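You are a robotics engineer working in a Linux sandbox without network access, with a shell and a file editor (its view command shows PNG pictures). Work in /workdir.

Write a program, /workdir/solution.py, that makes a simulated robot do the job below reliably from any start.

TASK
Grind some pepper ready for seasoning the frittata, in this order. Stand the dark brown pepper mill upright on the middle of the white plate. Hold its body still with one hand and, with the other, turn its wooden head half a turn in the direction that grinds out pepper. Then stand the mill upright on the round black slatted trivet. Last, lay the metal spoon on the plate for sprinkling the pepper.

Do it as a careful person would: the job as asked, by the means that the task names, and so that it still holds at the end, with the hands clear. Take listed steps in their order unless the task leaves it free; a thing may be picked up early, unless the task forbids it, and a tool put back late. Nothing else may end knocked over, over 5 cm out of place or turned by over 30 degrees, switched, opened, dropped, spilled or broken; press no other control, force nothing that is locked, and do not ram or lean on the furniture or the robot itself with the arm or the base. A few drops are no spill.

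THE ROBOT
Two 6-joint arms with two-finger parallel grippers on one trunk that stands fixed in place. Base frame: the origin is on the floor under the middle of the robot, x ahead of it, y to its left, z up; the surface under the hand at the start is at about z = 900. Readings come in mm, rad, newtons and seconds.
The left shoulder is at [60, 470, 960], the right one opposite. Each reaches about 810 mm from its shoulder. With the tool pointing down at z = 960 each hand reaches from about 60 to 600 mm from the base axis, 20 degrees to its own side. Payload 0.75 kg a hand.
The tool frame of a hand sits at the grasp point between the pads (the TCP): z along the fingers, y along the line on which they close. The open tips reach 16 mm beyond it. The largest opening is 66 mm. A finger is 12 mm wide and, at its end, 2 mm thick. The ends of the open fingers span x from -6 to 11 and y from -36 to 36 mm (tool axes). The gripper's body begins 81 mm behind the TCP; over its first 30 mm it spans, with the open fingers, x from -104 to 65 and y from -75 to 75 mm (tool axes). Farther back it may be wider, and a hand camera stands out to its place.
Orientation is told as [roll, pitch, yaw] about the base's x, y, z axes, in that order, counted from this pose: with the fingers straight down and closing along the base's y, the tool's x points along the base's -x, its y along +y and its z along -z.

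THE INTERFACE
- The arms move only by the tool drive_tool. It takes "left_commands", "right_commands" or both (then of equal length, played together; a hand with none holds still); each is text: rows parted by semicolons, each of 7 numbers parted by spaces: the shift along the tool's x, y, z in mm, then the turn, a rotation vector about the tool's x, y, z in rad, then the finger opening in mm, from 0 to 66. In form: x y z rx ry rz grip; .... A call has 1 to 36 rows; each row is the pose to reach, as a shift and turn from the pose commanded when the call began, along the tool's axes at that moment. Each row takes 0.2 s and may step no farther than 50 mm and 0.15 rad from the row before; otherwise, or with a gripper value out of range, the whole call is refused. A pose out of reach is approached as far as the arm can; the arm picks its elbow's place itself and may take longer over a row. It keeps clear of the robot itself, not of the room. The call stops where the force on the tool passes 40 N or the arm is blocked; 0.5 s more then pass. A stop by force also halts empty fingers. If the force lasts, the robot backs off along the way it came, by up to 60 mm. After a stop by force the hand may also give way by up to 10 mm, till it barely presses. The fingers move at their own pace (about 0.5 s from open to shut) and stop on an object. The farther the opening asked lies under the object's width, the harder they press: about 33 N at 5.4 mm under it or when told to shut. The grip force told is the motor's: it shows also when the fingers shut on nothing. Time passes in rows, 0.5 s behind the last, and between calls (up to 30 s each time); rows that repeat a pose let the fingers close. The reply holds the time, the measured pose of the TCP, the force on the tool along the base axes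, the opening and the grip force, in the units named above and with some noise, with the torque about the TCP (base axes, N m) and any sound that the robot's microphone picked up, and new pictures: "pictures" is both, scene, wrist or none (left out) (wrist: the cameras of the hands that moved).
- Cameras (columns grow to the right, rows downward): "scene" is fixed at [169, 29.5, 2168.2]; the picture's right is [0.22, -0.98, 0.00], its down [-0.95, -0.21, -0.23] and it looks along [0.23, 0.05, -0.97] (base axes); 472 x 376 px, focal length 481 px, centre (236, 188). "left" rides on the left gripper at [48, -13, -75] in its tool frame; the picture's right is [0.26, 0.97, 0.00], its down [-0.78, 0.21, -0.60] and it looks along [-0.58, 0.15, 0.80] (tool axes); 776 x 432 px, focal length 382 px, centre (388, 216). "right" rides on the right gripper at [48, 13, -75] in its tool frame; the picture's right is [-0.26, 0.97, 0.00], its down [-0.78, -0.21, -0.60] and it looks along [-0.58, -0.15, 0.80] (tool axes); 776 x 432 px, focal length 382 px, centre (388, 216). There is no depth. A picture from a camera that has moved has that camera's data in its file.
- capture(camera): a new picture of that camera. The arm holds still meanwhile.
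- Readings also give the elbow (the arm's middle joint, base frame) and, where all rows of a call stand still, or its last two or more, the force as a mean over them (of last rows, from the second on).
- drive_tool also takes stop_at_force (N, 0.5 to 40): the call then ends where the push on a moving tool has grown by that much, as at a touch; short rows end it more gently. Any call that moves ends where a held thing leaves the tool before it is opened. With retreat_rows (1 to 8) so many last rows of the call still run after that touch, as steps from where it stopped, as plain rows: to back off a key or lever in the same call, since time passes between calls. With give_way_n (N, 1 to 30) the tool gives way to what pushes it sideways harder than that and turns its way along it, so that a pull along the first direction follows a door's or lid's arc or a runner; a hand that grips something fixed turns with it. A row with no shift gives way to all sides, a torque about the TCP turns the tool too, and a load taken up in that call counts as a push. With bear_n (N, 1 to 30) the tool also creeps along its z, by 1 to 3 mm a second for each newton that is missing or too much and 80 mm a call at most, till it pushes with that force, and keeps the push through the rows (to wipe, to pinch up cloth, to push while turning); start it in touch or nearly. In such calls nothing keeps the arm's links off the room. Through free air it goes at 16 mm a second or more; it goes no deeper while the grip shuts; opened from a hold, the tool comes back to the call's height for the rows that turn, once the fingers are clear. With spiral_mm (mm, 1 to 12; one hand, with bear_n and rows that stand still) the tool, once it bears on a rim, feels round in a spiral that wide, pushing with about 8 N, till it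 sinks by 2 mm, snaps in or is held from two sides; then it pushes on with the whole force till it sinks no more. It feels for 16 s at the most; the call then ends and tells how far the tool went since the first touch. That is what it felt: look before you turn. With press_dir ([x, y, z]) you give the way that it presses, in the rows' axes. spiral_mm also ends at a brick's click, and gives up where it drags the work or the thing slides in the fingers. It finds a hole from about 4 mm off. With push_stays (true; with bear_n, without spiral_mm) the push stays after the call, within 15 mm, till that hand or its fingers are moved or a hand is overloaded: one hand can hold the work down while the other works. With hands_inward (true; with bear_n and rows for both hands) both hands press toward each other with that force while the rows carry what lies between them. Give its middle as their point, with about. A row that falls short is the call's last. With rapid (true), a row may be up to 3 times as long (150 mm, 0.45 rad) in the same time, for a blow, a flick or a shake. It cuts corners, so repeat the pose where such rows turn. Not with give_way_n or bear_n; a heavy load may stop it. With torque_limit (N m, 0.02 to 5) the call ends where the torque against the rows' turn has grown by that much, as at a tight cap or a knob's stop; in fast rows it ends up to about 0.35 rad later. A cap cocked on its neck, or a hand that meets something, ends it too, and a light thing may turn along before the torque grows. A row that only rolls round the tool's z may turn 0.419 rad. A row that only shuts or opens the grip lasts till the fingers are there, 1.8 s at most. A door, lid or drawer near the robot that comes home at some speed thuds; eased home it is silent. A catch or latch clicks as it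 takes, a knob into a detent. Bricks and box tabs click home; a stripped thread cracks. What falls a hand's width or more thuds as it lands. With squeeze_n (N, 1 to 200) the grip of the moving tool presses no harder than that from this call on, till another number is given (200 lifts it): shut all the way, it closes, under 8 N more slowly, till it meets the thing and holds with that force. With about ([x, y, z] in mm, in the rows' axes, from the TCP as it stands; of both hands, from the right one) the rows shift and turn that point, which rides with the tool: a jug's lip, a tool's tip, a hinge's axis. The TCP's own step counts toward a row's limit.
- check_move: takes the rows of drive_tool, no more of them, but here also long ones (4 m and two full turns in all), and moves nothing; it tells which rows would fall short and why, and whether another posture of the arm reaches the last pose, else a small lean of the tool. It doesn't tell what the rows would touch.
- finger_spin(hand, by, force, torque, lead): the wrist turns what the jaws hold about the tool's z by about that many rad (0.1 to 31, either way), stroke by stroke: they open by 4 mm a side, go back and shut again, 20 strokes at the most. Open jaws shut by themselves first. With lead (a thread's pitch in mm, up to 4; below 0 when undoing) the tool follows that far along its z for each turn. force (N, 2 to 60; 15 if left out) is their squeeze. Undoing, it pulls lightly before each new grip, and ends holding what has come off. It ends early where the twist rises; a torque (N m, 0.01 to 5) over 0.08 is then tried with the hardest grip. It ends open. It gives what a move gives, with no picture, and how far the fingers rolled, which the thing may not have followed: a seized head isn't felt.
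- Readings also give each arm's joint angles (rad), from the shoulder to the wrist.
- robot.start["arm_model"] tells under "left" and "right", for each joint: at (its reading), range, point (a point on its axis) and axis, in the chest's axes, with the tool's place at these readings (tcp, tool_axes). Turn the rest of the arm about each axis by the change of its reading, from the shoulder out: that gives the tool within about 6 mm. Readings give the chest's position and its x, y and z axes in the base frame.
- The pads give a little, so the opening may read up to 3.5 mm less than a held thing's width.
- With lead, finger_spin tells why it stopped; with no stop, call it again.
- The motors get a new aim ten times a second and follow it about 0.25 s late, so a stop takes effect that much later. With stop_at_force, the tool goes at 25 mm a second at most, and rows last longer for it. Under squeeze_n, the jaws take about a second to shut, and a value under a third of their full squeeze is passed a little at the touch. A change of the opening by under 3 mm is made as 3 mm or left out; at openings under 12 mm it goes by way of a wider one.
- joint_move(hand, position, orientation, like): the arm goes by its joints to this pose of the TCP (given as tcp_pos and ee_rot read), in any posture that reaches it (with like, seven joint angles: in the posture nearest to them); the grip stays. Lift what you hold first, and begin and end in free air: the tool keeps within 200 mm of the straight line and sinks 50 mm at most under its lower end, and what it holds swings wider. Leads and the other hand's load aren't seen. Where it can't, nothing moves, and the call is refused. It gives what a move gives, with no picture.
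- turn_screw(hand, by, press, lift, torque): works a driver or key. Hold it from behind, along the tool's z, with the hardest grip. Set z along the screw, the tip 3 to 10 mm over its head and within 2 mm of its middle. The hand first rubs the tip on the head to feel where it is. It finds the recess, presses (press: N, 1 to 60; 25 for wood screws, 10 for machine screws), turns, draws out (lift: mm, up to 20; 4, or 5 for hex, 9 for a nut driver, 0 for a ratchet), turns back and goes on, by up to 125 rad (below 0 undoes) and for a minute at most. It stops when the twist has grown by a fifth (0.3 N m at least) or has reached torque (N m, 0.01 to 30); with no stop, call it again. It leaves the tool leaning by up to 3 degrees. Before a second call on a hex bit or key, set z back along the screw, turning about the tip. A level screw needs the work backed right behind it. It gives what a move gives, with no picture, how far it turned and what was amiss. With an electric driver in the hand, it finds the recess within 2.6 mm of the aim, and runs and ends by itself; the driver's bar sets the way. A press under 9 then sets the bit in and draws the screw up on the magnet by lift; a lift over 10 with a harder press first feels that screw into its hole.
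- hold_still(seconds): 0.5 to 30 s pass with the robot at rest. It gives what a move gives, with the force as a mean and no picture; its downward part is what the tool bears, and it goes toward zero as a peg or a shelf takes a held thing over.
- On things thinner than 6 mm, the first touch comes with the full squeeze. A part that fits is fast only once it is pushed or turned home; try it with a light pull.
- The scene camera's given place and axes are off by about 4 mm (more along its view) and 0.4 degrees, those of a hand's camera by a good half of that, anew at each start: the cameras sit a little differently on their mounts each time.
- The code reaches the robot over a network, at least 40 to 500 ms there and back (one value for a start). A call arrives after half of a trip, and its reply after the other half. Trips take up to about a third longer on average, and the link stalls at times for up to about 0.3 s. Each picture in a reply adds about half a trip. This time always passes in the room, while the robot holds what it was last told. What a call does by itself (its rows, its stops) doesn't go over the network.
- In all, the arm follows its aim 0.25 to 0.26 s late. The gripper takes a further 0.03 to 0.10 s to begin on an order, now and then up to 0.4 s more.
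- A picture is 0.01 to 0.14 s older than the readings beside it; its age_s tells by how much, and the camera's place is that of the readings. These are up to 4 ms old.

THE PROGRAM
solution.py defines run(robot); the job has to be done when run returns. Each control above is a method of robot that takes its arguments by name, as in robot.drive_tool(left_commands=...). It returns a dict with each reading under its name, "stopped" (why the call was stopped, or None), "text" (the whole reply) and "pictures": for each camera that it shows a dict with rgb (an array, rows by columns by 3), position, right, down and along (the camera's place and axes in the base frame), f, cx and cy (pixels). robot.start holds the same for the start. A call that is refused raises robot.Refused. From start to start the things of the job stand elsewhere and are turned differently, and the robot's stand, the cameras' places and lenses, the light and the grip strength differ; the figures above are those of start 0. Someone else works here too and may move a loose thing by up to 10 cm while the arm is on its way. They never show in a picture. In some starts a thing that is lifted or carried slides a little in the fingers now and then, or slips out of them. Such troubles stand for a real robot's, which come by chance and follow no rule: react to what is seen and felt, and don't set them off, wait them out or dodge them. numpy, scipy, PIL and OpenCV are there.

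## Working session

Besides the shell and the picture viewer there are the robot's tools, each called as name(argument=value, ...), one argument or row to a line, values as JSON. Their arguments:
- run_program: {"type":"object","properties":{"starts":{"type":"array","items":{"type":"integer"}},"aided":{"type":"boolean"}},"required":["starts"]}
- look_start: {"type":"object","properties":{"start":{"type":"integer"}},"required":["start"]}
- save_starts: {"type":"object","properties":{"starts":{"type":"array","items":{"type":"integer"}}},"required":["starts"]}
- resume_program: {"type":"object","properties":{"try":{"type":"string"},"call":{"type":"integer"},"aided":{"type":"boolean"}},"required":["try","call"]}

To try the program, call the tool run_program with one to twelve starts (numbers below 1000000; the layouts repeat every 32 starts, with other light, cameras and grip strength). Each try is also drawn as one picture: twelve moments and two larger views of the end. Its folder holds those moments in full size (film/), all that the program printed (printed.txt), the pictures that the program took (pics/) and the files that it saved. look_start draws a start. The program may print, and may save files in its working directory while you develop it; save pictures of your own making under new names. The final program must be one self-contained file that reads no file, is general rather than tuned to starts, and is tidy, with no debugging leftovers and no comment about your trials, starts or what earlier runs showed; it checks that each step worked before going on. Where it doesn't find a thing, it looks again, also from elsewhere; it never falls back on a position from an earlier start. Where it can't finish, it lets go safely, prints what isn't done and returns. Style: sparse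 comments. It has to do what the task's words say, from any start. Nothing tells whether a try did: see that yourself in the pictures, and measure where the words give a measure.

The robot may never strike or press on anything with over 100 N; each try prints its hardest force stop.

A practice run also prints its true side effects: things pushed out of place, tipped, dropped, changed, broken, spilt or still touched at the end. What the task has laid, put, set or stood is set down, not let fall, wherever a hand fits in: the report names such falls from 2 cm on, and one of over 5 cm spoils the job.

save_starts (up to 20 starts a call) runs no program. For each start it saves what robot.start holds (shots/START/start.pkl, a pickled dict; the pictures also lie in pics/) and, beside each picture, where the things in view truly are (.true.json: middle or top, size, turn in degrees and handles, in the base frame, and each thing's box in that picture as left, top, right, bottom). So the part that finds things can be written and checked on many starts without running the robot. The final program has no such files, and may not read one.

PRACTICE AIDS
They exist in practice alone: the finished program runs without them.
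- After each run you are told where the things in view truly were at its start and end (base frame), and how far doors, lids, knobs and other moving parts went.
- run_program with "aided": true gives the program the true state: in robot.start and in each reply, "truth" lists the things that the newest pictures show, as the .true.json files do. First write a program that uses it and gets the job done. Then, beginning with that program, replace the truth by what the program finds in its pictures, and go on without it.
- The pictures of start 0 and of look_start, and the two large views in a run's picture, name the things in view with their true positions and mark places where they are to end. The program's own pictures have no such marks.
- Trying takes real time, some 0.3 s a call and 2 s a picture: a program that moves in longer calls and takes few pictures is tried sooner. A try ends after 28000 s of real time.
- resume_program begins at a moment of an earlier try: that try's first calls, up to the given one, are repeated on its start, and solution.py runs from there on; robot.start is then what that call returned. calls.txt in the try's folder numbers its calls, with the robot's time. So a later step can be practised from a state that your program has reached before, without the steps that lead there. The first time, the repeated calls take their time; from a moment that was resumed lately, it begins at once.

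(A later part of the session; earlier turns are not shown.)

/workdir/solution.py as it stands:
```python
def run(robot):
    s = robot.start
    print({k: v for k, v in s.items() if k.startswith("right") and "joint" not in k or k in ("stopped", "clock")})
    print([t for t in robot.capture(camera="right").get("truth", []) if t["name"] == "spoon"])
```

```bash
cd /workdir && ./mk.sh && wc -l src/*.py solution.py && cat mk.sh && cat src/a_head.py src/b_arm.py
```

```text
   53 src/a_head.py
  229 src/b_arm.py
   94 src/c_pictures.py
  132 src/d_flat.py
  132 src/e_mill.py
  191 src/f_hands.py
  236 src/g_job.py
 1067 solution.py
 2134 total
#!/bin/sh
cd /workdir
cat src/*.py > solution.py
for f in "$@"; do cat dev/$f.py >> solution.py; done
python3 -c "import ast;ast.parse(open('solution.py').read())"
"""Grind pepper over the plate, park the mill on the trivet, lay the spoon on the plate.

Units are mm and rad in the robot's base frame.
"""
from collections import namedtuple

import cv2
import numpy as np
from scipy import ndimage
from scipy.spatial.transform import Rotation

rad = np.radians
UP = np.array([0.0, 0.0, 1.0])
TOOL_DOWN = np.diag([-1.0, 1.0, -1.0])
OPEN = 66.0
COUNTER = 900.0
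PLATE_WELL, PLATE_RIM, TRIVET_TOP, BOARD_TOP = COUNTER + np.array([6, 24, 18, 38])
PLATE_RADIUS = 134.0
HALF_TURN = rad(186)
STRETCH = 0.935  # a straighter arm reads its own friction as a collision
WRIST_BEND, WRIST_ROLL, REACH = rad(121), rad(165), 760.0
WORKTOP = np.array([[240.0, -640.0], [720.0, 680.0]])


class Failed(Exception):
    """A step could not be done."""


def turn(vector):
    return cv2.Rodrigues(np.asarray(vector, float))[0]


def rotvec(matrix):
    return Rotation.from_matrix(matrix).as_rotvec()


def unit(v):
    return v / np.linalg.norm(v, axis=-1, keepdims=True)


def heading(angle):
    return np.array([np.cos(angle), np.sin(angle), 0.0])


def wrap(angle):
    return (angle + np.pi) % (2 * np.pi) - np.pi


def aim(yaw, lean, roll=0.0):
    """Tool axes with the fingers leaning from straight down toward the heading yaw."""
    return turn([0, 0, yaw]) @ turn([0, -lean, 0]) @ TOOL_DOWN @ turn([0, 0, roll])


# ---------------------------------------------------------------- arms

class Arm:
    """One arm, moved along paths with its joints' friction allowed for."""

    def __init__(self, robot, name):
        self.robot, self.name = robot, name
        model = robot.start["arm_model"][name]
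        points = np.array(model["point"] + [model["tcp"]])[[1, 3, 5, 7]]
        self.shoulder = points[0] + robot.start["chest position"]
        self.upper, self.fore, self.hand = np.linalg.norm(np.diff(points, axis=0), axis=1)
        self.opening, self.stopped, self.laden = OPEN, None, False
        self.learnt = np.zeros((2, 4))
        self.home = self.shoulder + [235, 0, 230]
        self.read(robot.start)
        self.resync()

    def read(self, reply):
        self.p = np.array(reply[self.name + "_tcp_pos"])
        self.R = Rotation.from_euler("xyz", reply[self.name + "_ee_rot"]).as_matrix() @ TOOL_DOWN
        self.width = reply[self.name + "_gripper_width"]
        self.force = np.array(reply.get(self.name + "_mean force", reply[self.name + "_wrist_force"]))
        self.angles = np.array(reply[self.name + "_joint angles"])

    def bearing(self, p):
        return np.arctan2(p[1] - self.shoulder[1], p[0] - self.shoulder[0])

    def distance(self, p):
        return np.linalg.norm((p - self.shoulder)[:2])

    def stretch(self, p, R):
        """How far the wrist is from the shoulder, as a share of the straight arm."""
        return np.linalg.norm(p - self.hand * R[:, 2] - self.shoulder) / (self.upper + self.fore)

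    def joints(self, p, R):
        """Base, shoulder, elbow and wrist angles of a pose, and the tool's remaining turn."""
        wrist = p - self.hand * R[:, 2] - self.shoulder
        base, out = np.arctan2(wrist[1], wrist[0]), np.hypot(wrist[0], wrist[1])
        a, b = self.upper, self.fore
        elbow = np.arccos(np.clip((wrist @ wrist - a * a - b * b) / (2 * a * b), -1, np.cos(rad(8))))
        shoulder = np.arctan2(out, wrist[2]) - np.arctan2(b * np.sin(elbow), a + b * np.cos(elbow))
        lean = np.arctan2(R[:, 2] @ heading(base), -R[2, 2])
        return np.array([base, shoulder, elbow, np.pi - lean - shoulder - elbow]), aim(base, lean).T @ R

    def strain(self, p, R):
        """What a pose takes of the arm's length, the wrist's bend and its roll; up to 1 is easy."""
        q, rest = self.joints(p, R)
        forearm = np.sin(q[1] + q[2]) * heading(q[0]) + np.cos(q[1] + q[2]) * UP
        return np.array([self.stretch(p, R) / STRETCH, np.arccos(forearm @ R[:, 2]) / WRIST_BEND,
                         abs(rotvec(rest)[2]) / WRIST_ROLL])

    def eased(self, p, R):
        """The pose with fingers that point down leaning out as far as the arm needs."""
        while R[2, 2] < -0.8 and self.strain(p, R)[:2].max() > 1.015:
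            R = turn(rad(1) * np.cross(heading(self.bearing(p)), UP)) @ R
        return p, R

    def pose(self, q, rest):
        R = aim(q[0], np.pi - q[1:].sum()) @ rest
        p = self.shoulder + self.hand * R[:, 2]
        for length, angle in ((self.upper, q[1]), (self.fore, q[1] + q[2])):
            p = p + length * (np.sin(angle) * heading(q[0]) + np.cos(angle) * UP)
        return p, R

    def lag(self, q):
        """Reading minus command of each joint while it falls (row 0) and rises (row 1)."""
        out = self.upper * np.sin(q[1]) + self.fore * np.sin(q[1] + q[2])
        usual = [[0.25, 0.1 + 0.0050 * out, 0.9, 0.5], [-0.25, -0.2 + 0.0008 * out, -0.3, -0.15]]
        return rad(usual) + self.learnt

    def at_ease(self):
        """The command under which the arm stays where it is without pushing."""
        q, rest = self.joints(self.p, self.R)
        return self.pose(q - self.lag(q).mean(0), rest)

    def in_plane(self, p, R):
        """Near a straight wrist, fingers a little off the arm's plane would roll the forearm over."""
        normal = heading(self.bearing(p) + np.pi / 2)
        off = np.arcsin(normal @ R[:, 2])
        if abs(off) < rad(3) and abs(self.joints(p, R)[0][3]) < rad(20):
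            R = turn(off * unit(np.cross(normal, R[:, 2]))) @ R
        return p, R

    def resync(self):
        """Make the commanded pose a known one, and unroll the forearm where the hand has room for it."""
        self.command = p, R = self.in_plane(*self.at_ease())
        like = self.angles.copy()
        if abs(like[5]) < 0.1 or p[2] > COUNTER + 220:
            like[4:] = 0.0, like[5] * np.cos(like[4]), wrap(like[6] + like[4])
        angles = Rotation.from_matrix(R @ TOOL_DOWN).as_euler("xyz")
        try:
            self.read(self.robot.joint_move(hand=self.name, position=p.tolist(), orientation=angles.tolist(),
                                            like=like.tolist()))
        except self.robot.Refused:
            self.command = self.p, self.R

    def relax(self):
        self.drive([self.at_ease()] * 2)

    def drive(self, poses, **options):
        """Send commanded poses as they are."""
        rows = []
        for p, R in (self.in_plane(*pose) for pose in poses):
            p0, R0 = rows[-1] if rows else self.command
            swing = rotvec(R @ R0.T)
            n = int(max(np.linalg.norm(p - p0) / 48, np.linalg.norm(swing) / 0.14)) + 1
            rows += [(p0 + (p - p0) * t, turn(swing * t) @ R0) for t in np.arange(1, n + 1) / n]
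        for i in range(0, len(rows), 36):
            part = rows[i:i + 36]
            p0, R0 = self.command
            text = "; ".join(" ".join(f"{v:.4f}" for v in (*R0.T @ (p - p0), *rotvec(R0.T @ R), self.opening))
                             for p, R in part)
            reply = self.robot.drive_tool(**{self.name + "_commands": text}, **options)
            self.read(reply)
            self.command, self.stopped = part[-1], reply["stopped"]
            if self.stopped or any("out of reach" in key for key in reply):
                self.resync()
                return False
        return True

    def follow(self, poses, learn=True):
        """Take the tool through these poses; False if it was stopped."""
        at = self.joints(self.p, self.R)[0]
        lag = at - self.joints(*self.command)[0]
        run = np.zeros(4)
        commands = []
        for p, R in poses:
            q, rest = self.joints(p, R)
            moving = abs(q - at) > rad(0.06)
            step = np.where(moving, q - at, 0)
            run = np.where(step * run < 0, step, run + step)
            at = at + step
            limits = self.lag(q)
            lag = np.where(run == 0, lag, np.where(run > 0, limits[1], limits[0]))
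            commands.append(self.pose(q - lag, rest))
        done = self.drive(commands + commands[-1:] * 2)
        if done and learn:
            miss = np.clip(self.joints(self.p, self.R)[0] - q, -rad(0.6), rad(0.6))
            for j in np.flatnonzero(abs(run) > rad(0.5)):
                self.learnt[int(run[j] > 0), j] += 0.7 * miss[j]
            self.learnt = np.clip(self.learnt, -rad(1.2), rad(1.2))
        return done

    def line(self, p, R, step=25.0):
        """Poses along a straight line, the tool turning with the arm's own plane."""
        (q0, rest0), (q1, rest1) = self.joints(self.p, self.R), self.joints(p, R)
        lean0, lean1 = np.pi - q0[1:].sum(), np.pi - q1[1:].sum()
        yaw0, yaw1 = q0[0] - self.bearing(self.p), q1[0] - self.bearing(p)
        spin = rotvec(rest0.T @ rest1)
        swing = abs(lean1 - lean0) + np.linalg.norm(spin) + abs(q1[0] - q0[0])
        n = int(max(np.linalg.norm(p - self.p) / step, swing / 0.11)) + 1
        poses = []
        for t in np.arange(1, n + 1) / n:
            point = self.p + (p - self.p) * t
            yaw = self.bearing(point) + yaw0 + (yaw1 - yaw0) * t
            poses.append(self.eased(point, aim(yaw, lean0 + (lean1 - lean0) * t) @ rest0 @ turn(spin * t)))
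        return poses

    def move(self, p, R, step=25.0):
        for _ in range(4):
            if self.follow(self.line(p, R, step)):
                return
            if self.stopped:
                raise Failed(f"the {self.name} arm stopped: {self.stopped}")
        if np.linalg.norm(p - self.p) > 10:
            raise Failed(f"the {self.name} arm cannot reach that far")

    def lower(self, depth, step=3.5):
        """Sink in short steps until the tool no longer follows; False if it met nothing."""
        heights = [self.p[2]]
        self.follow([(self.p - step * UP, self.R)], learn=False)
        p, R = self.command
        for sunk in np.arange(step, depth, step):
            heights.append(self.p[2])
            behind = sunk - (heights[0] - heights[-1])
            if self.stopped:
                return True
            if len(heights) > 2 and heights[-3] - heights[-1] < 2.5 and behind > 5.5:
                self.drive([(p + (step + behind - sunk) * UP, R)] * 2)
                return True
            self.drive([(p - sunk * UP, R)] * 3)
        return False

    def lean_for(self, poses_at, least, most):
        """The smallest lean at which all the poses are within easy reach."""
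        leans = np.arange(least, most, rad(1))
        return next((a for a in leans if max(self.stretch(*pose) for pose in poses_at(a)) < STRETCH), most)

    def steepest(self, p):
        """The largest lean at p that keeps the wrist well in front of the shoulder."""
        return np.arcsin(np.clip((self.distance(p) - 110) / self.hand, 0, 1))

    def withdraw(self):
        """Draw the fingers back from whatever stands between them."""
        for most in (0, 25):
            q, rest = self.joints(self.p, self.R)
            lean, out = np.pi - q[1:].sum(), heading(q[0])
            p = self.p - 35 * self.R[:, 2] + 12 * abs(np.sin(lean)) * UP - 12 * np.sin(lean) * out
            p = p - out * np.clip(700 * (self.stretch(p, self.R) - STRETCH), 0, most)
            self.move(p, aim(q[0], min(lean, self.steepest(p))) @ rest, step=12)

    def parked(self):
        return np.linalg.norm(self.p - self.home) < 60

    def park(self):
        """Rise over everything on the counter, then go home."""
        if not self.parked():
            q, rest = self.joints(self.p, self.R)
            over = np.r_[(0.65 * self.p + 0.35 * self.home)[:2], self.home[2] - 30]
            self.move(over, aim(self.bearing(over), min(np.pi - q[1:].sum(), self.steepest(over))) @ rest, step=30)
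            self.swing(0)

    def swing(self, angle):
        """Go to the home pose, turned outward about the shoulder by this angle."""
        yaw = angle * np.sign(self.shoulder[1])
        self.move(self.shoulder + turn([0, 0, yaw]) @ (self.home - self.shoulder), aim(yaw, 0), step=40)

    def grip(self, squeeze=200):
        self.opening = 0.0
        self.drive([self.command] * 6, squeeze_n=squeeze)

    def release(self, opening=OPEN):
        self.opening, self.laden = opening, False
        self.drive([self.command] * 4)

    def look(self):
        return self.robot.capture(camera=self.name)["pictures"][self.name]
```

```bash
cd /workdir && cat src/c_pictures.py src/d_flat.py
```

```text
# ---------------------------------------------------------------- pictures

def camera_axes(picture):
    return np.array([picture["right"], picture["down"], picture["along"]])


def project(picture, points):
    c = (points - picture["position"]) @ camera_axes(picture).T
    return c[..., :2] / np.maximum(c[..., 2:], 1.0) * picture["f"] + [picture["cx"] - 0.5, picture["cy"] - 0.5]


def sample(image, pixels):
    flat = pixels.reshape(-1, pixels.shape[-2], 2).astype(np.float32)
    out = cv2.remap(image, flat[..., 0], flat[..., 1], cv2.INTER_LINEAR, borderMode=cv2.BORDER_REPLICATE)
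    return out.reshape(pixels.shape[:-1] + image.shape[2:])


def in_view(picture, pixels, margin=2):
    rows, columns = picture["rgb"].shape[:2]
    return ((pixels > margin) & (pixels < [columns - 1 - margin, rows - 1 - margin])).all(-1)


def log_colour(picture, blur):
    return np.log(cv2.GaussianBlur(picture["rgb"].astype(np.float32), (0, 0), blur) + 12)


def peak(a, b, c):
    """Offset of a parabola's top from the middle one of three samples."""
    return np.clip((a - c) / np.minimum(2 * (a - 2 * b + c), -1e-9), -1, 1)


def ramp(value, low, high):
    return np.clip((value - low) / (high - low), 0, 1)


def edges_along(colour, pixels, direction, width):
    """Offsets along lines through the pixels, and how much of a sharp edge crosses there."""
    offsets = np.arange(-int(2 * width) - 4, int(2 * width) + 5) / 2
    lines = pixels[:, None] + offsets[:, None] * direction[:, None]
    beside = (direction[:, ::-1] * [1, -1])[:, None]
    profile = sum(sample(colour, lines + k * beside) for k in (-1.5, 0, 1.5)) / 3
    slope = profile[:, 2:] - profile[:, :-2]
    light = slope.mean(-1, keepdims=True)
    change = np.linalg.norm(2.5 * slope - 1.5 * light, axis=-1)
    top = (change[:, 1:-1] >= change[:, :-2]) & (change[:, 1:-1] > change[:, 2:])
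    return offsets[2:-2], top * ramp(change[:, 1:-1], 0.03, 0.2)


def agree(jacobian, offsets, strength, prior, strayed, random):
    """The change of pose that puts most lines on an edge, and the share of lines that agree."""
    count, rows = len(strength), np.arange(len(strength))
    blur = 0.7 + 0.05 * offsets[-1]
    support = ndimage.gaussian_filter1d(strength, 2 * blur, axis=1, mode="constant") * 5 * blur
    support = np.pad(np.minimum(support, 1), ((0, 0), (1, 1)))
    odds = np.cumsum(strength ** 2 + 1e-6, axis=1)
    chosen = random.integers(count, size=(1000, 7))
    drawn = (odds[chosen] < random.random((1000, 7, 1)) * odds[chosen, -1:]).sum(-1)
    a, b = jacobian[chosen].transpose(0, 2, 1), offsets[drawn][..., None]
    trials = np.linalg.solve(a @ jacobian[chosen] + np.diag(prior), a @ b - (prior * strayed)[:, None])[..., 0]
    trials = np.r_[trials, np.zeros((1, len(prior)))]
    index = np.clip(np.round(2 * (trials @ jacobian.T - offsets[0])).astype(int) + 1, 0, len(offsets) + 1)
    x = trials[(support[rows, index].mean(1) - 0.01 * (trials + strayed) ** 2 @ prior).argmax()]
    for _ in range(8):
        pull = strength * np.exp(-0.5 * ((offsets - (jacobian @ x)[:, None]) / (1.3 * blur)) ** 2)
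        weight, miss = pull.max(1), offsets[pull.argmax(1)]
        x = np.linalg.solve(jacobian.T @ (jacobian * weight[:, None]) + np.diag(5 * prior),
                            jacobian.T @ (weight * miss) - 5 * prior * strayed)
    return x, weight.mean()


def fit_outline(picture, outline, likeness, guess, middle, slack, sway):
    """Shift and turn an outline onto the picture's edges; gives its middle, its turn and a score."""
    colour = log_colour(picture, 0.7)
    zoom = picture["f"] / np.linalg.norm(guess - picture["position"])
    prior = 1 / np.r_[slack * np.ones(3) + 0.01, sway * np.ones(3) + 1e-4] ** 2
    random = np.random.default_rng(0)
    R = np.eye(3)
    for width in np.array([1, 0.6, 0.3, 0.1, 0.1]) * min(3 * np.max(slack), 18) * zoom + 3:
        points, normals = outline(middle, R)
        pixels = project(picture, points)
        shown = in_view(picture, pixels, 3)
        if shown.sum() < 20:
            return middle, R, 0.0
        points, normals, pixels = points[shown], normals[shown], pixels[shown]
        direction = unit(normals @ camera_axes(picture)[:2].T)
        gain = ((project(picture, points + normals) - pixels) * direction).sum(1)
        offsets, strength = edges_along(colour, pixels, direction, width)
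        strength *= 1 - 0.6 * sample(likeness, pixels[:, None] + (offsets[:, None] + 3) * direction[:, None])
        jacobian = np.c_[normals, np.cross(points - middle, normals)] * gain[:, None]
        x, score = agree(jacobian, offsets, strength, prior, np.r_[middle - guess, rotvec(R)], random)
        middle, R = middle + x[:3], turn(x[3:]) @ R
    return middle, R, score


# ---------------------------------------------------------------- flat things

Seen = namedtuple("Seen", "place yaw score pitch", defaults=(0.0, 0.0))


class TopView:
    """A picture redrawn as seen from straight above, on a level plane."""

    def __init__(self, picture, height, near=None, radius=0.0, step=2.5):
        low, high = WORKTOP if near is None else (near[:2] - radius, near[:2] + radius)
        x, y = np.meshgrid(*(np.arange(a - 150, b + 150, step) for a, b in zip(low, high)), indexing="ij")
        self.step = step
        self.points = np.stack([x, y, np.full_like(x, height)], -1)
        self.allowed = (x >= low[0]) & (x <= high[0]) & (y >= low[1]) & (y <= high[1])
        pixels = project(picture, self.points)
        self.shown = in_view(picture, pixels, 0)
        self.colour = sample(log_colour(picture, 0.4), pixels)

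    def blur(self, image, mm):
        return cv2.GaussianBlur(image, (0, 0), mm / self.step)

    def match(self, feature, template, reach, yaws):
        """Best place and yaw of a template that is given as a function of (along, across)."""
        n = int(reach / self.step)
        x, y = np.mgrid[-n:n + 1, -n:n + 1] * self.step
        feature = (feature * self.shown).astype(np.float32)
        best = Seen(None, 0.0, -np.inf)
        for yaw in yaws:
            kernel = template(x * np.cos(yaw) + y * np.sin(yaw), y * np.cos(yaw) - x * np.sin(yaw))
            score = cv2.filter2D(feature, -1, kernel.astype(np.float32), borderType=cv2.BORDER_CONSTANT)
            at = np.unravel_index(np.where(self.allowed, score, -9).argmax(), score.shape)
            if score[at] > best.score:
                i, j = at
                shift = [peak(*score[i - 1:i + 2, j]), peak(*score[i, j - 1:j + 2]), 0]
                best = Seen(self.points[at] + self.step * np.array(shift), yaw, float(score[at]))
        return best


def share(mask):
    return mask / mask.sum()


def see_plate(picture, near=None, radius=0.0):
    view = TopView(picture, PLATE_RIM, near, radius)
    light = view.colour.mean(-1)
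    edge = np.clip((view.blur(light, 2) - view.blur(light, 8)) / 0.15, -1, 1)

    def rim(u, v):
        r = np.hypot(u, v) - PLATE_RADIUS
        kernel = -r * np.exp(-0.5 * (r / 4) ** 2)
        return kernel / abs(kernel).sum()

    return view.match(edge, rim, 146, [0.0])


def see_trivet(picture, near=None, radius=0.0):
    view = TopView(picture, TRIVET_TOP, near, radius)
    blue = 1.5 * view.colour[..., 2] - 0.5 * view.colour[..., 0]
    bars = np.clip((view.blur(blue, 1.5) - view.blur(blue, 7)) / 0.08, -1, 1)

    def slats(u, v):
        r = np.hypot(u, v)
        kernel = np.where(r < 76, np.cos(2 * np.pi * v / 20.4), 1.5 * np.cos(2 * np.pi * (r - 86) / 20) * (r < 96))
        return kernel / abs(kernel).sum()

    return view.match(bars, slats, 98, rad(np.arange(0, 180, 5)))


SPOON_MIDDLE = 10.0

# Along the spoon from its middle toward its bowl: half its width, and its height as it lies.
SPOON_SHAPE = np.array([
    (-94.5, 0, 2.5), (-93.5, 3, 2.5), (-90, 5.3, 2.2), (-78, 5.9, 1.7), (-55, 5.5, 3), (-26, 4.6, 8), (-3, 3.8, 12),
    (15, 3.1, 15.5), (24, 3, 16.3), (32, 3.8, 14.5), (35, 7.5, 13.5), (40, 12.5, 13), (48, 17.2, 12.8),
    (55, 19.2, 12.6), (62, 19.5, 12.5), (72, 18, 12.4), (81, 15, 12.2), (89, 10.5, 12), (93.5, 5, 12), (94.5, 0, 12)])


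def spoon_shape(u, v, grow):
    inside = (abs(u) < 94.5 + grow) & (abs(v) < np.interp(u, *SPOON_SHAPE.T[:2]) + grow)
    bowl = np.hypot((u - 63) / (31 + grow), v / (19.5 + grow)) < 1
    return bowl, inside & ~bowl


def see_spoon(picture, height, near=None, radius=0.0, yaws=rad(np.arange(0, 360, 4)), step=2.5, before=None):
    """The spoon's middle and its yaw from handle to bowl; with before, only where the view has changed."""
    view = TopView(picture, height, near, radius, step)
    ground = cv2.medianBlur((view.colour * 45).astype(np.uint8), int(30 / step) * 2 + 1) / np.float32(45)
    odd = view.blur(view.colour - view.blur(ground, 3), 1.2)
    odd = np.dstack([odd.mean(-1), odd[..., 0] - odd[..., 1]])
    front = view.allowed & view.shown & (view.points[..., 0] < view.points[view.allowed, 0].mean() + 30)
    if not front.any():
        return Seen(near, yaws[0], 0.0)
    grain = np.maximum(1.5 * np.median(abs(odd[front]), axis=0), [0.03, 0.012])
    unlike = np.clip((np.linalg.norm(odd / grain, axis=-1) - 1.8) / 3, 0, 1)
    if before:
        change = view.blur(view.colour - TopView(before, height, near, radius, step).colour, 1.2)
        unlike = np.minimum(unlike, ramp(np.linalg.norm(change - np.median(change[front], axis=0), axis=-1), 0.1, 0.25))
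    elif near is None:
        tint = ground - np.median(ground[front], axis=0)
        unlike[(abs(tint[..., 0] - tint[..., 2]) > 0.2) | (abs(tint.mean(-1)) > 0.7)] = 1

    def spoon(u, v):
        bowl, handle = spoon_shape(u, v, 0.7)
        inner, outer = (np.logical_or(*spoon_shape(u, v, grow)) for grow in (5, 15))
        flank = outer & ~inner
        return (share(bowl) + share(handle)) / 2 - 0.8 * (share(flank & (u > 25)) + share(flank & (u <= 25)))

    return view.match(unlike, spoon, 112, yaws)


def fit_spoon(picture, spoon, slack, sway):
    """Fit the spoon's outline in space, which also tells how far down it lies."""
    ring = np.r_[SPOON_SHAPE, SPOON_SHAPE[-2::-1] * [1, -1, 1]] - [0, 0, SPOON_MIDDLE]
    length = np.r_[0, np.cumsum(np.linalg.norm(np.diff(ring, axis=0), axis=1) * np.where(ring[1:, 0] > 30, 2, 1))]
    ring = np.stack([np.interp(np.linspace(0, length[-1], 220), length, c) for c in ring.T], 1)
    lie = turn([0, 0, spoon.yaw]) @ turn([0, -spoon.pitch, 0])
    ring = ring @ lie.T

    def outline(middle, R):
        points = middle + ring @ R.T
        return points, unit(np.cross(np.gradient(points, axis=0), points - picture["position"]))

    colour = log_colour(picture, 1.2)
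    around = sample(colour, project(picture, spoon.place + ring + 25 * outline(spoon.place, np.eye(3))[1])[None])[0]
    ground = cv2.medianBlur((colour * 45).astype(np.uint8), 151) / 45
    odd = colour - np.array([np.broadcast_to(np.median(around, axis=0), ground.shape), ground])
    shiny = ramp(np.hypot(odd.mean(-1) / 0.5, (odd[..., 0] - odd[..., 1]) / 0.15).min(0), 0.7, 1.4).astype(np.float32)
    middle, R, score = fit_outline(picture, outline, shiny, spoon.place, spoon.place, slack, sway)
    x, y, z = R @ lie[:, 0]
    return Seen(middle, np.arctan2(y, x), float(score), np.arcsin(z))
```

```bash
cd /workdir && cat src/e_mill.py src/f_hands.py
```

```text
# ---------------------------------------------------------------- the mill

Mill = namedtuple("Mill", "foot axis score", defaults=(UP, 0.0))

# Height over the foot and radius.
MILL_SHAPE = np.array([
    (0, 0), (0, 27), (2, 28.4), (17, 28.5), (19.5, 27.7), (21.5, 28), (27.5, 27), (29.5, 26), (38.5, 23.7),
    (50.5, 21.7), (63.5, 20.1), (80.5, 19.7), (97.5, 21.1), (109.5, 23.4), (118.5, 25.8), (121.5, 26), (124.5, 24),
    (126, 22.8), (127, 23.2), (129.5, 21.8), (132.5, 19.8), (136, 19.3), (141.5, 23), (148.5, 25.8), (156.5, 26.8),
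    (163.5, 25.6), (169.5, 22), (174, 17), (176.5, 12), (177.8, 5), (180, 5), (180.5, 7), (183.5, 7.9), (187.5, 6.5),
    (190, 3.5), (190, 0)])


def upright(mill):
    return mill.axis[2] > np.cos(rad(25))


def mill_surface(shape):
    """Rings of the mill's surface: height, radius and the slope of the normal."""
    length = np.r_[0, np.cumsum(np.linalg.norm(np.diff(shape, axis=0), axis=1))]
    s = np.arange(0, length[-1], 0.02)
    h, r = (ndimage.gaussian_filter1d(np.interp(s, length, c), 50, mode="nearest") for c in shape.T)
    slope = np.arctan2(-np.gradient(r), np.gradient(h))
    tick = np.floor(s / 1.0 + np.r_[0, np.cumsum(abs(np.diff(slope)))] / rad(2))
    keep = np.flatnonzero(np.diff(tick))
    return h[keep], r[keep], slope[keep]


MILL_RINGS = mill_surface(MILL_SHAPE)


def mill_outline(picture, foot, axis, count):
    """Points of the mill's outline as the camera sees it, their normals and heights on the mill."""
    h, r, slope = MILL_RINGS
    eye = picture["position"] - foot
    eye_h = eye @ axis
    eye_r = np.linalg.norm(eye - eye_h * axis)
    toward = (eye - eye_h * axis) / eye_r
    cos = (r - np.tan(slope) * (eye_h - h)) / eye_r
    ok = abs(cos) < 1
    h, r, slope, cos = h[ok], r[ok], slope[ok], cos[ok]
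    sin = np.sqrt(1 - cos ** 2)
    levels = np.arange(0.5, 190, 1.5)
    t = (levels - eye_h) / (h - eye_h + 1e-6)[:, None]
    miss = np.hypot(eye_r + t * (r * cos - eye_r)[:, None], t * (r * sin)[:, None])
    ok = ((miss > np.interp(levels, *MILL_RINGS[:2]) - 0.15) | (t < 0)).all(1)
    h, r, slope, cos, sin = (np.tile(v[ok], 2)[:, None] for v in (h, r, slope, cos, sin))
    sin[len(sin) // 2:] *= -1
    outward = cos * toward + sin * np.cross(axis, toward)
    points = foot + h * axis + r * outward
    pixels = project(picture, points)
    spacing = 3 * np.linalg.norm(np.ptp(pixels, axis=0)) / count + 1e-6
    keep = np.unique(np.round(pixels / spacing), axis=0, return_index=True)[1]
    return points[keep], (np.cos(slope) * outward + np.sin(slope) * axis)[keep], h[keep, 0]


def brownness(colour):
    red, yellow = colour[..., 0] - colour[..., 1], colour[..., 1] - colour[..., 2]
    return ramp(red, 0.24, 0.36) * ramp(red, 0.74, 0.62) * ramp(yellow - 0.5 * red, -0.06, 0.04)


def shift_to_brown(picture, brown, foot, axis, reach):
    """Move a guess across the view to where it is brown inside and not outside."""
    points, _, heights = mill_outline(picture, foot, axis, 80)
    centres = foot + heights[:, None] * axis
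    axes = camera_axes(picture)
    span = np.linspace(-reach, reach, 41)
    shifts = np.stack(np.meshgrid(span, span), -1).reshape(-1, 2) @ axes[:2]
    score = -0.1 * (shifts ** 2).sum(1) / reach ** 2
    for out, weight in ((0.2, 0.5), (0.7, 0.5), (1.3, -0.7)):
        pixels = project(picture, centres + out * (points - centres) + shifts[:, None])
        score += weight * ((sample(brown, pixels) - 0.35) * in_view(picture, pixels)).mean(1)
    return foot + shifts[score.argmax()]


def see_mill(picture, foot, axis=UP, slack=10.0, sway=rad(3)):
    """Fit the mill's outline near a guess that is good to about slack and sway."""
    brown = brownness(log_colour(picture, 1.2))

    def outline(middle, R):
        return mill_outline(picture, middle - 100 * R @ axis, R @ axis, 200)[:2]

    def fit(start):
        middle, R, score = fit_outline(picture, outline, brown, foot + 100 * axis, start + 100 * axis, slack, sway)
        mill = Mill(middle - 100 * R @ axis, R @ axis, score)
        points, _, heights = mill_outline(picture, mill.foot, mill.axis, 80)
        inner = project(picture, (points + 2 * (mill.foot + heights[:, None] * mill.axis)) / 3)[None]
        shown = in_view(picture, inner)
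        return mill._replace(score=float(score * np.sqrt((sample(brown, inner) * shown).sum() / max(shown.sum(), 1))))

    starts = [foot] + ([shift_to_brown(picture, brown, foot, axis, 3 * np.max(slack))] if np.max(slack) > 5 else [])
    return max(map(fit, starts), key=lambda mill: mill.score)


def stands_out(picture, mill):
    """The share of the mill's outline that is redder inside than outside."""
    points, normals, _ = mill_outline(picture, mill.foot, mill.axis, 80)
    colour = log_colour(picture, 0.5)
    inner, outer = sample(colour[..., 0] - colour[..., 1], project(picture, points + [-6 * normals, 6 * normals]))
    return ramp(inner - outer, 0, 0.08).mean()


def spot_mill(picture, support):
    """Seek the mill anywhere, standing, leaning or lying; support tells the surface's height at a place."""
    view = TopView(picture, COUNTER + 100, step=4)
    brown = brownness(view.blur(view.colour, 2)) * view.shown
    blobs, eye = view.blur(brown, 14), picture["position"]
    best = Mill(None)
    for _ in range(4):
        at = np.unravel_index(blobs.argmax(), blobs.shape)
        if blobs[at] < 0.2:
            break
        near = np.linalg.norm(view.points - view.points[at], axis=-1) < 110
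        spots = view.points[near & (blobs > 0.5 * blobs[at])]
        blobs[near] = 0
        ray = spots.mean(0) - eye
        middle = eye + ray * (COUNTER + 130 - eye[2]) / ray[2]
        ground = support(middle)
        fits = [see_mill(picture, np.r_[middle[:2], ground], UP, np.array([12, 12, 5]), rad(0.5))]
        for axis in (unit(UP + 0.2 * heading(a)) for a in np.arange(4) * np.pi / 2):
            fits.append(see_mill(picture, np.r_[(middle - 120 * axis)[:2], ground + 5], axis, 5, rad(6)))
        middle = eye + ray * (ground + 28 - eye[2]) / ray[2]
        along = np.linalg.svd(spots - spots.mean(0), full_matrices=False)[2][0]
        for axis in (along, -along):
            fits.append(see_mill(picture, middle - 90 * axis, axis, np.array([12, 12, 8]), rad([5, 5, 8])))
        for mill, trust in zip(fits, [1.0] + 4 * [0.8] + 2 * [0.95]):
            score = trust * mill.score * stands_out(picture, mill)
            if score > best.score:
                best = mill._replace(score=float(score))
    return best


# ---------------------------------------------------------------- handling the mill

WAIST, HEAD = 80.0, 154.0


def level_gap(a, b):
    return np.linalg.norm((a - b)[:2])


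def waist_grasp(lean):
    """The mill in the tool's axes when it is held at its waist with this lean."""
    axis = -np.array([np.sin(lean), 0, np.cos(lean)])
    return Mill(-WAIST * axis, axis)


def side_pose(arm, grasp, mill):
    """The tool pose, in the arm's own plane, at which a mill held like grasp comes to be at mill."""
    p = mill.foot + WAIST * mill.axis
    for _ in range(3):
        yaw = arm.bearing(p)
        ahead, aside, up = turn([0, 0, -yaw]) @ mill.axis
        x, y, z = grasp.axis
        swing = np.arcsin(np.clip(aside / np.hypot(x, y), -1, 1))
        lean = np.arctan2(np.hypot(x, y) * np.cos(swing), -z) - np.arctan2(ahead, up)
        R = aim(yaw, lean, wrap(np.pi - swing - np.arctan2(y, x)))
        p = mill.foot - R @ grasp.foot
    return p, R


def head_pose(arm, holder, mill, lean, twist, back=0.0):
    """The tool pose on the mill's head, turned clockwise about the mill's axis by twist.

    The fingers stand beside the holding hand rather than over it, as far as the lean allows.
    """
    p = mill.foot + HEAD * mill.axis
    most = np.arcsin(rad(12) / max(lean, rad(12)))
    roll = np.clip(wrap(arm.bearing(p) - holder.bearing(p) - np.pi), -most, most)
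    R = turn(-twist * mill.axis) @ turn(np.cross(UP, mill.axis)) @ aim(arm.bearing(p), lean, roll)
    return p - back * R[:, 2], R


def sight_mill(arm, guess, slack=4, sway=rad(1.5)):
    """The mill as the hand's camera places it, which is what the fingers have to go by."""
    picture, best = arm.look(), Mill(None)
    for factor in (1, 2, 0.5):
        mill = see_mill(picture, guess.foot, guess.axis, slack * factor, sway * np.sqrt(factor))
        best = max(best, mill, key=lambda fit: fit.score)
        if best.score > 0.55:
            break
    if best.score < (0.45 if slack > 8 else 0.3):
        raise Failed("the mill is not where it was")
    return best


def survey_mill(arm, guess, lean):
    """Look at the whole standing mill from a little way off."""
    yaw = arm.bearing(guess.foot)
    lean = min(lean, arm.steepest(guess.foot - 150 * heading(yaw)))
    drop = rad(54) - lean
    arm.move(guess.foot + 120 * UP - 150 * (np.cos(drop) * heading(yaw) - np.sin(drop) * UP), aim(yaw, lean))
    mill = sight_mill(arm, guess, 14, rad(3.5))
    if not upright(mill):
        raise Failed("the mill is not standing")
    return mill


def close_in(arm, thing, pose_at, leeway, sight=sight_mill):
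    """Go to a pose that depends on a thing's place, and correct it by sight."""
    for _ in range(3):
        arm.move(*pose_at(thing), step=12)
        thing = sight(arm, thing)
        p, R = pose_at(thing)
        miss = abs((p - arm.p) @ R) / leeway
        if miss.max() < 1 and np.linalg.norm(rotvec(R.T @ arm.R)) < rad(3):
            break
    if miss.max() > 2.5:
        raise Failed("the hand could not be lined up")
    return thing


def take_waist(arm, mill, pose_at):
    mill = close_in(arm, mill, lambda mill: pose_at(mill, 55), [8, 4, 10])
    mill = close_in(arm, mill, lambda mill: pose_at(mill, 0), [4, 2.5, 4])
    arm.grip()
    arm.relax()
    if not 30 < arm.width < 48:
        raise Failed("the fingers did not close on the mill's waist")
    return mill


def grasp_standing(arm, guess, lean):
    """Take the standing mill from the side; gives the mill as it stood."""
    def pose_at(mill, back):
        p, R = side_pose(arm, waist_grasp(lean), mill)
        p = p - back * R[:, 2]
        excess = max(0.0, lean - arm.steepest(p)) if back else 0.0
        return p, turn(excess * R[:, 1]) @ R

    return take_waist(arm, survey_mill(arm, guess, rad(55)), pose_at)


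def lying_pose(mill, lean, tilt, back):
    """The tool pose over the fallen mill's waist from which it can be swung upright to this lean."""
    R = turn(tilt * mill.axis) @ aim(np.arctan2(mill.axis[1], mill.axis[0]), lean - np.arccos(mill.axis[2]))
    return mill.foot + WAIST * mill.axis - (16 * abs(tilt) + back) * R[:, 2], R


def plan_lying(arm, mill):
    """The least strain at which the arm can take the fallen mill, with its lean and tilt."""
    return min((max(*arm.strain(*lying_pose(mill, lean, tilt, 20)), 0.98) + 0.03 * (abs(tilt) + lean), lean, tilt)
               for lean in rad([68, 73, 78]) for tilt in rad([0, -9, 9, -18, 18]))


def grasp_lying(arm, mill, lean, tilt):
    """Take the fallen mill from above; gives the mill as it lay."""
    p, R = lying_pose(mill, lean, tilt, 120)
    arm.move(p + 40 * UP, R)
    arm.move(p - 50 * mill.axis, R)
    return take_waist(arm, sight_mill(arm, mill, 14, rad(6)), lambda mill, back: lying_pose(mill, lean, tilt, back))


def feel_grasp(arm, grasp):
    """How the mill sits in the hand now."""
    if arm.width < 20:
        raise Failed("the mill slipped out of the hand")
    mill = sight_mill(arm, Mill(arm.p + arm.R @ grasp.foot, arm.R @ grasp.axis), 5, rad(4))
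    return Mill((mill.foot - arm.p) @ arm.R, mill.axis @ arm.R, mill.score)


def twist_head(arm, mill, stroke):
    """Grip the head and turn it clockwise about the mill's axis; gives how far the hand went."""
    arm.grip()
    arm.relax()
    if not 44 < arm.width < 57:
        raise Failed("the fingers did not close on the mill's head")
    p, R = arm.p, arm.R
    head = mill.foot + HEAD * mill.axis
    head = head + R[:, 1] * ((p - head) @ R[:, 1])
    swings = [turn(-angle * mill.axis) for angle in np.linspace(0, stroke, 16)[1:]]
    arm.follow([(head + S @ (p - head), S @ R) for S in swings], learn=False)
    turned = -rotvec(arm.R @ R.T) @ mill.axis
    arm.relax()
    arm.release()
    return turned


# ---------------------------------------------------------------- handling the spoon

SPOON_SQUEEZE = 14

# Half a turn of the hand or none, its lean along the spoon, and how far from the spoon's middle it grips.
Pinch = namedtuple("Pinch", "flip lean along")


def sight_spoon(arm, guess, slack=3):
    picture, best = arm.look(), Seen(None, 0.0)
    starts = [(guess, slack, rad(2.5)), (guess, max(slack, 6), rad([8, 8, 2.5]))]
    if slack > 8:
        rough = see_spoon(picture, guess.place[2], guess.place, 45, guess.yaw + rad(np.arange(-12, 13, 2)), 1.5)
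        starts = [(start._replace(pitch=a), slack, rad(3)) for a in rad([0, -12, 12]) for start in (rough, guess)]
    for start in starts:
        best = max(best, fit_spoon(picture, *start), key=lambda fit: fit.score)
        if best.score > 0.72:
            break
    if best.score < (0.5 if slack > 8 else 0.4):
        raise Failed("the spoon is not where it was")
    return best


def spoon_pose(spoon, pinch, above=0.0):
    """The tool pose with the finger tips on either side of the handle."""
    R = aim(spoon.yaw + pinch.flip, pinch.lean)
    return spoon.place + pinch.along * heading(spoon.yaw) + (2 + above) * UP - 7 * R[:, 2], R


def grasp_spoon(arm, spoon, pinch, ground):
    """Take the spoon, lining the hand up well clear of the height ground."""
    def hover(spoon):
        p, R = spoon_pose(spoon, pinch, 18)
        return np.r_[p[:2], max(p[2], ground + 27)], R

    p, R = hover(spoon)
    arm.move(np.r_[spoon.place[:2], p[2] + 28] - (100 if pinch.flip else 40) * heading(spoon.yaw + pinch.flip), R)
    spoon = sight_spoon(arm, spoon, 6)
    arm.opening = 32.0
    close_in(arm, spoon, hover, [6, 2.5, 8], sight_spoon)
    if not arm.lower(55):
        raise Failed("the fingers did not get down to the spoon")
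    arm.grip(SPOON_SQUEEZE)
    if not 1.5 < arm.width < 16:
        raise Failed("the fingers did not close on the spoon's handle")
```

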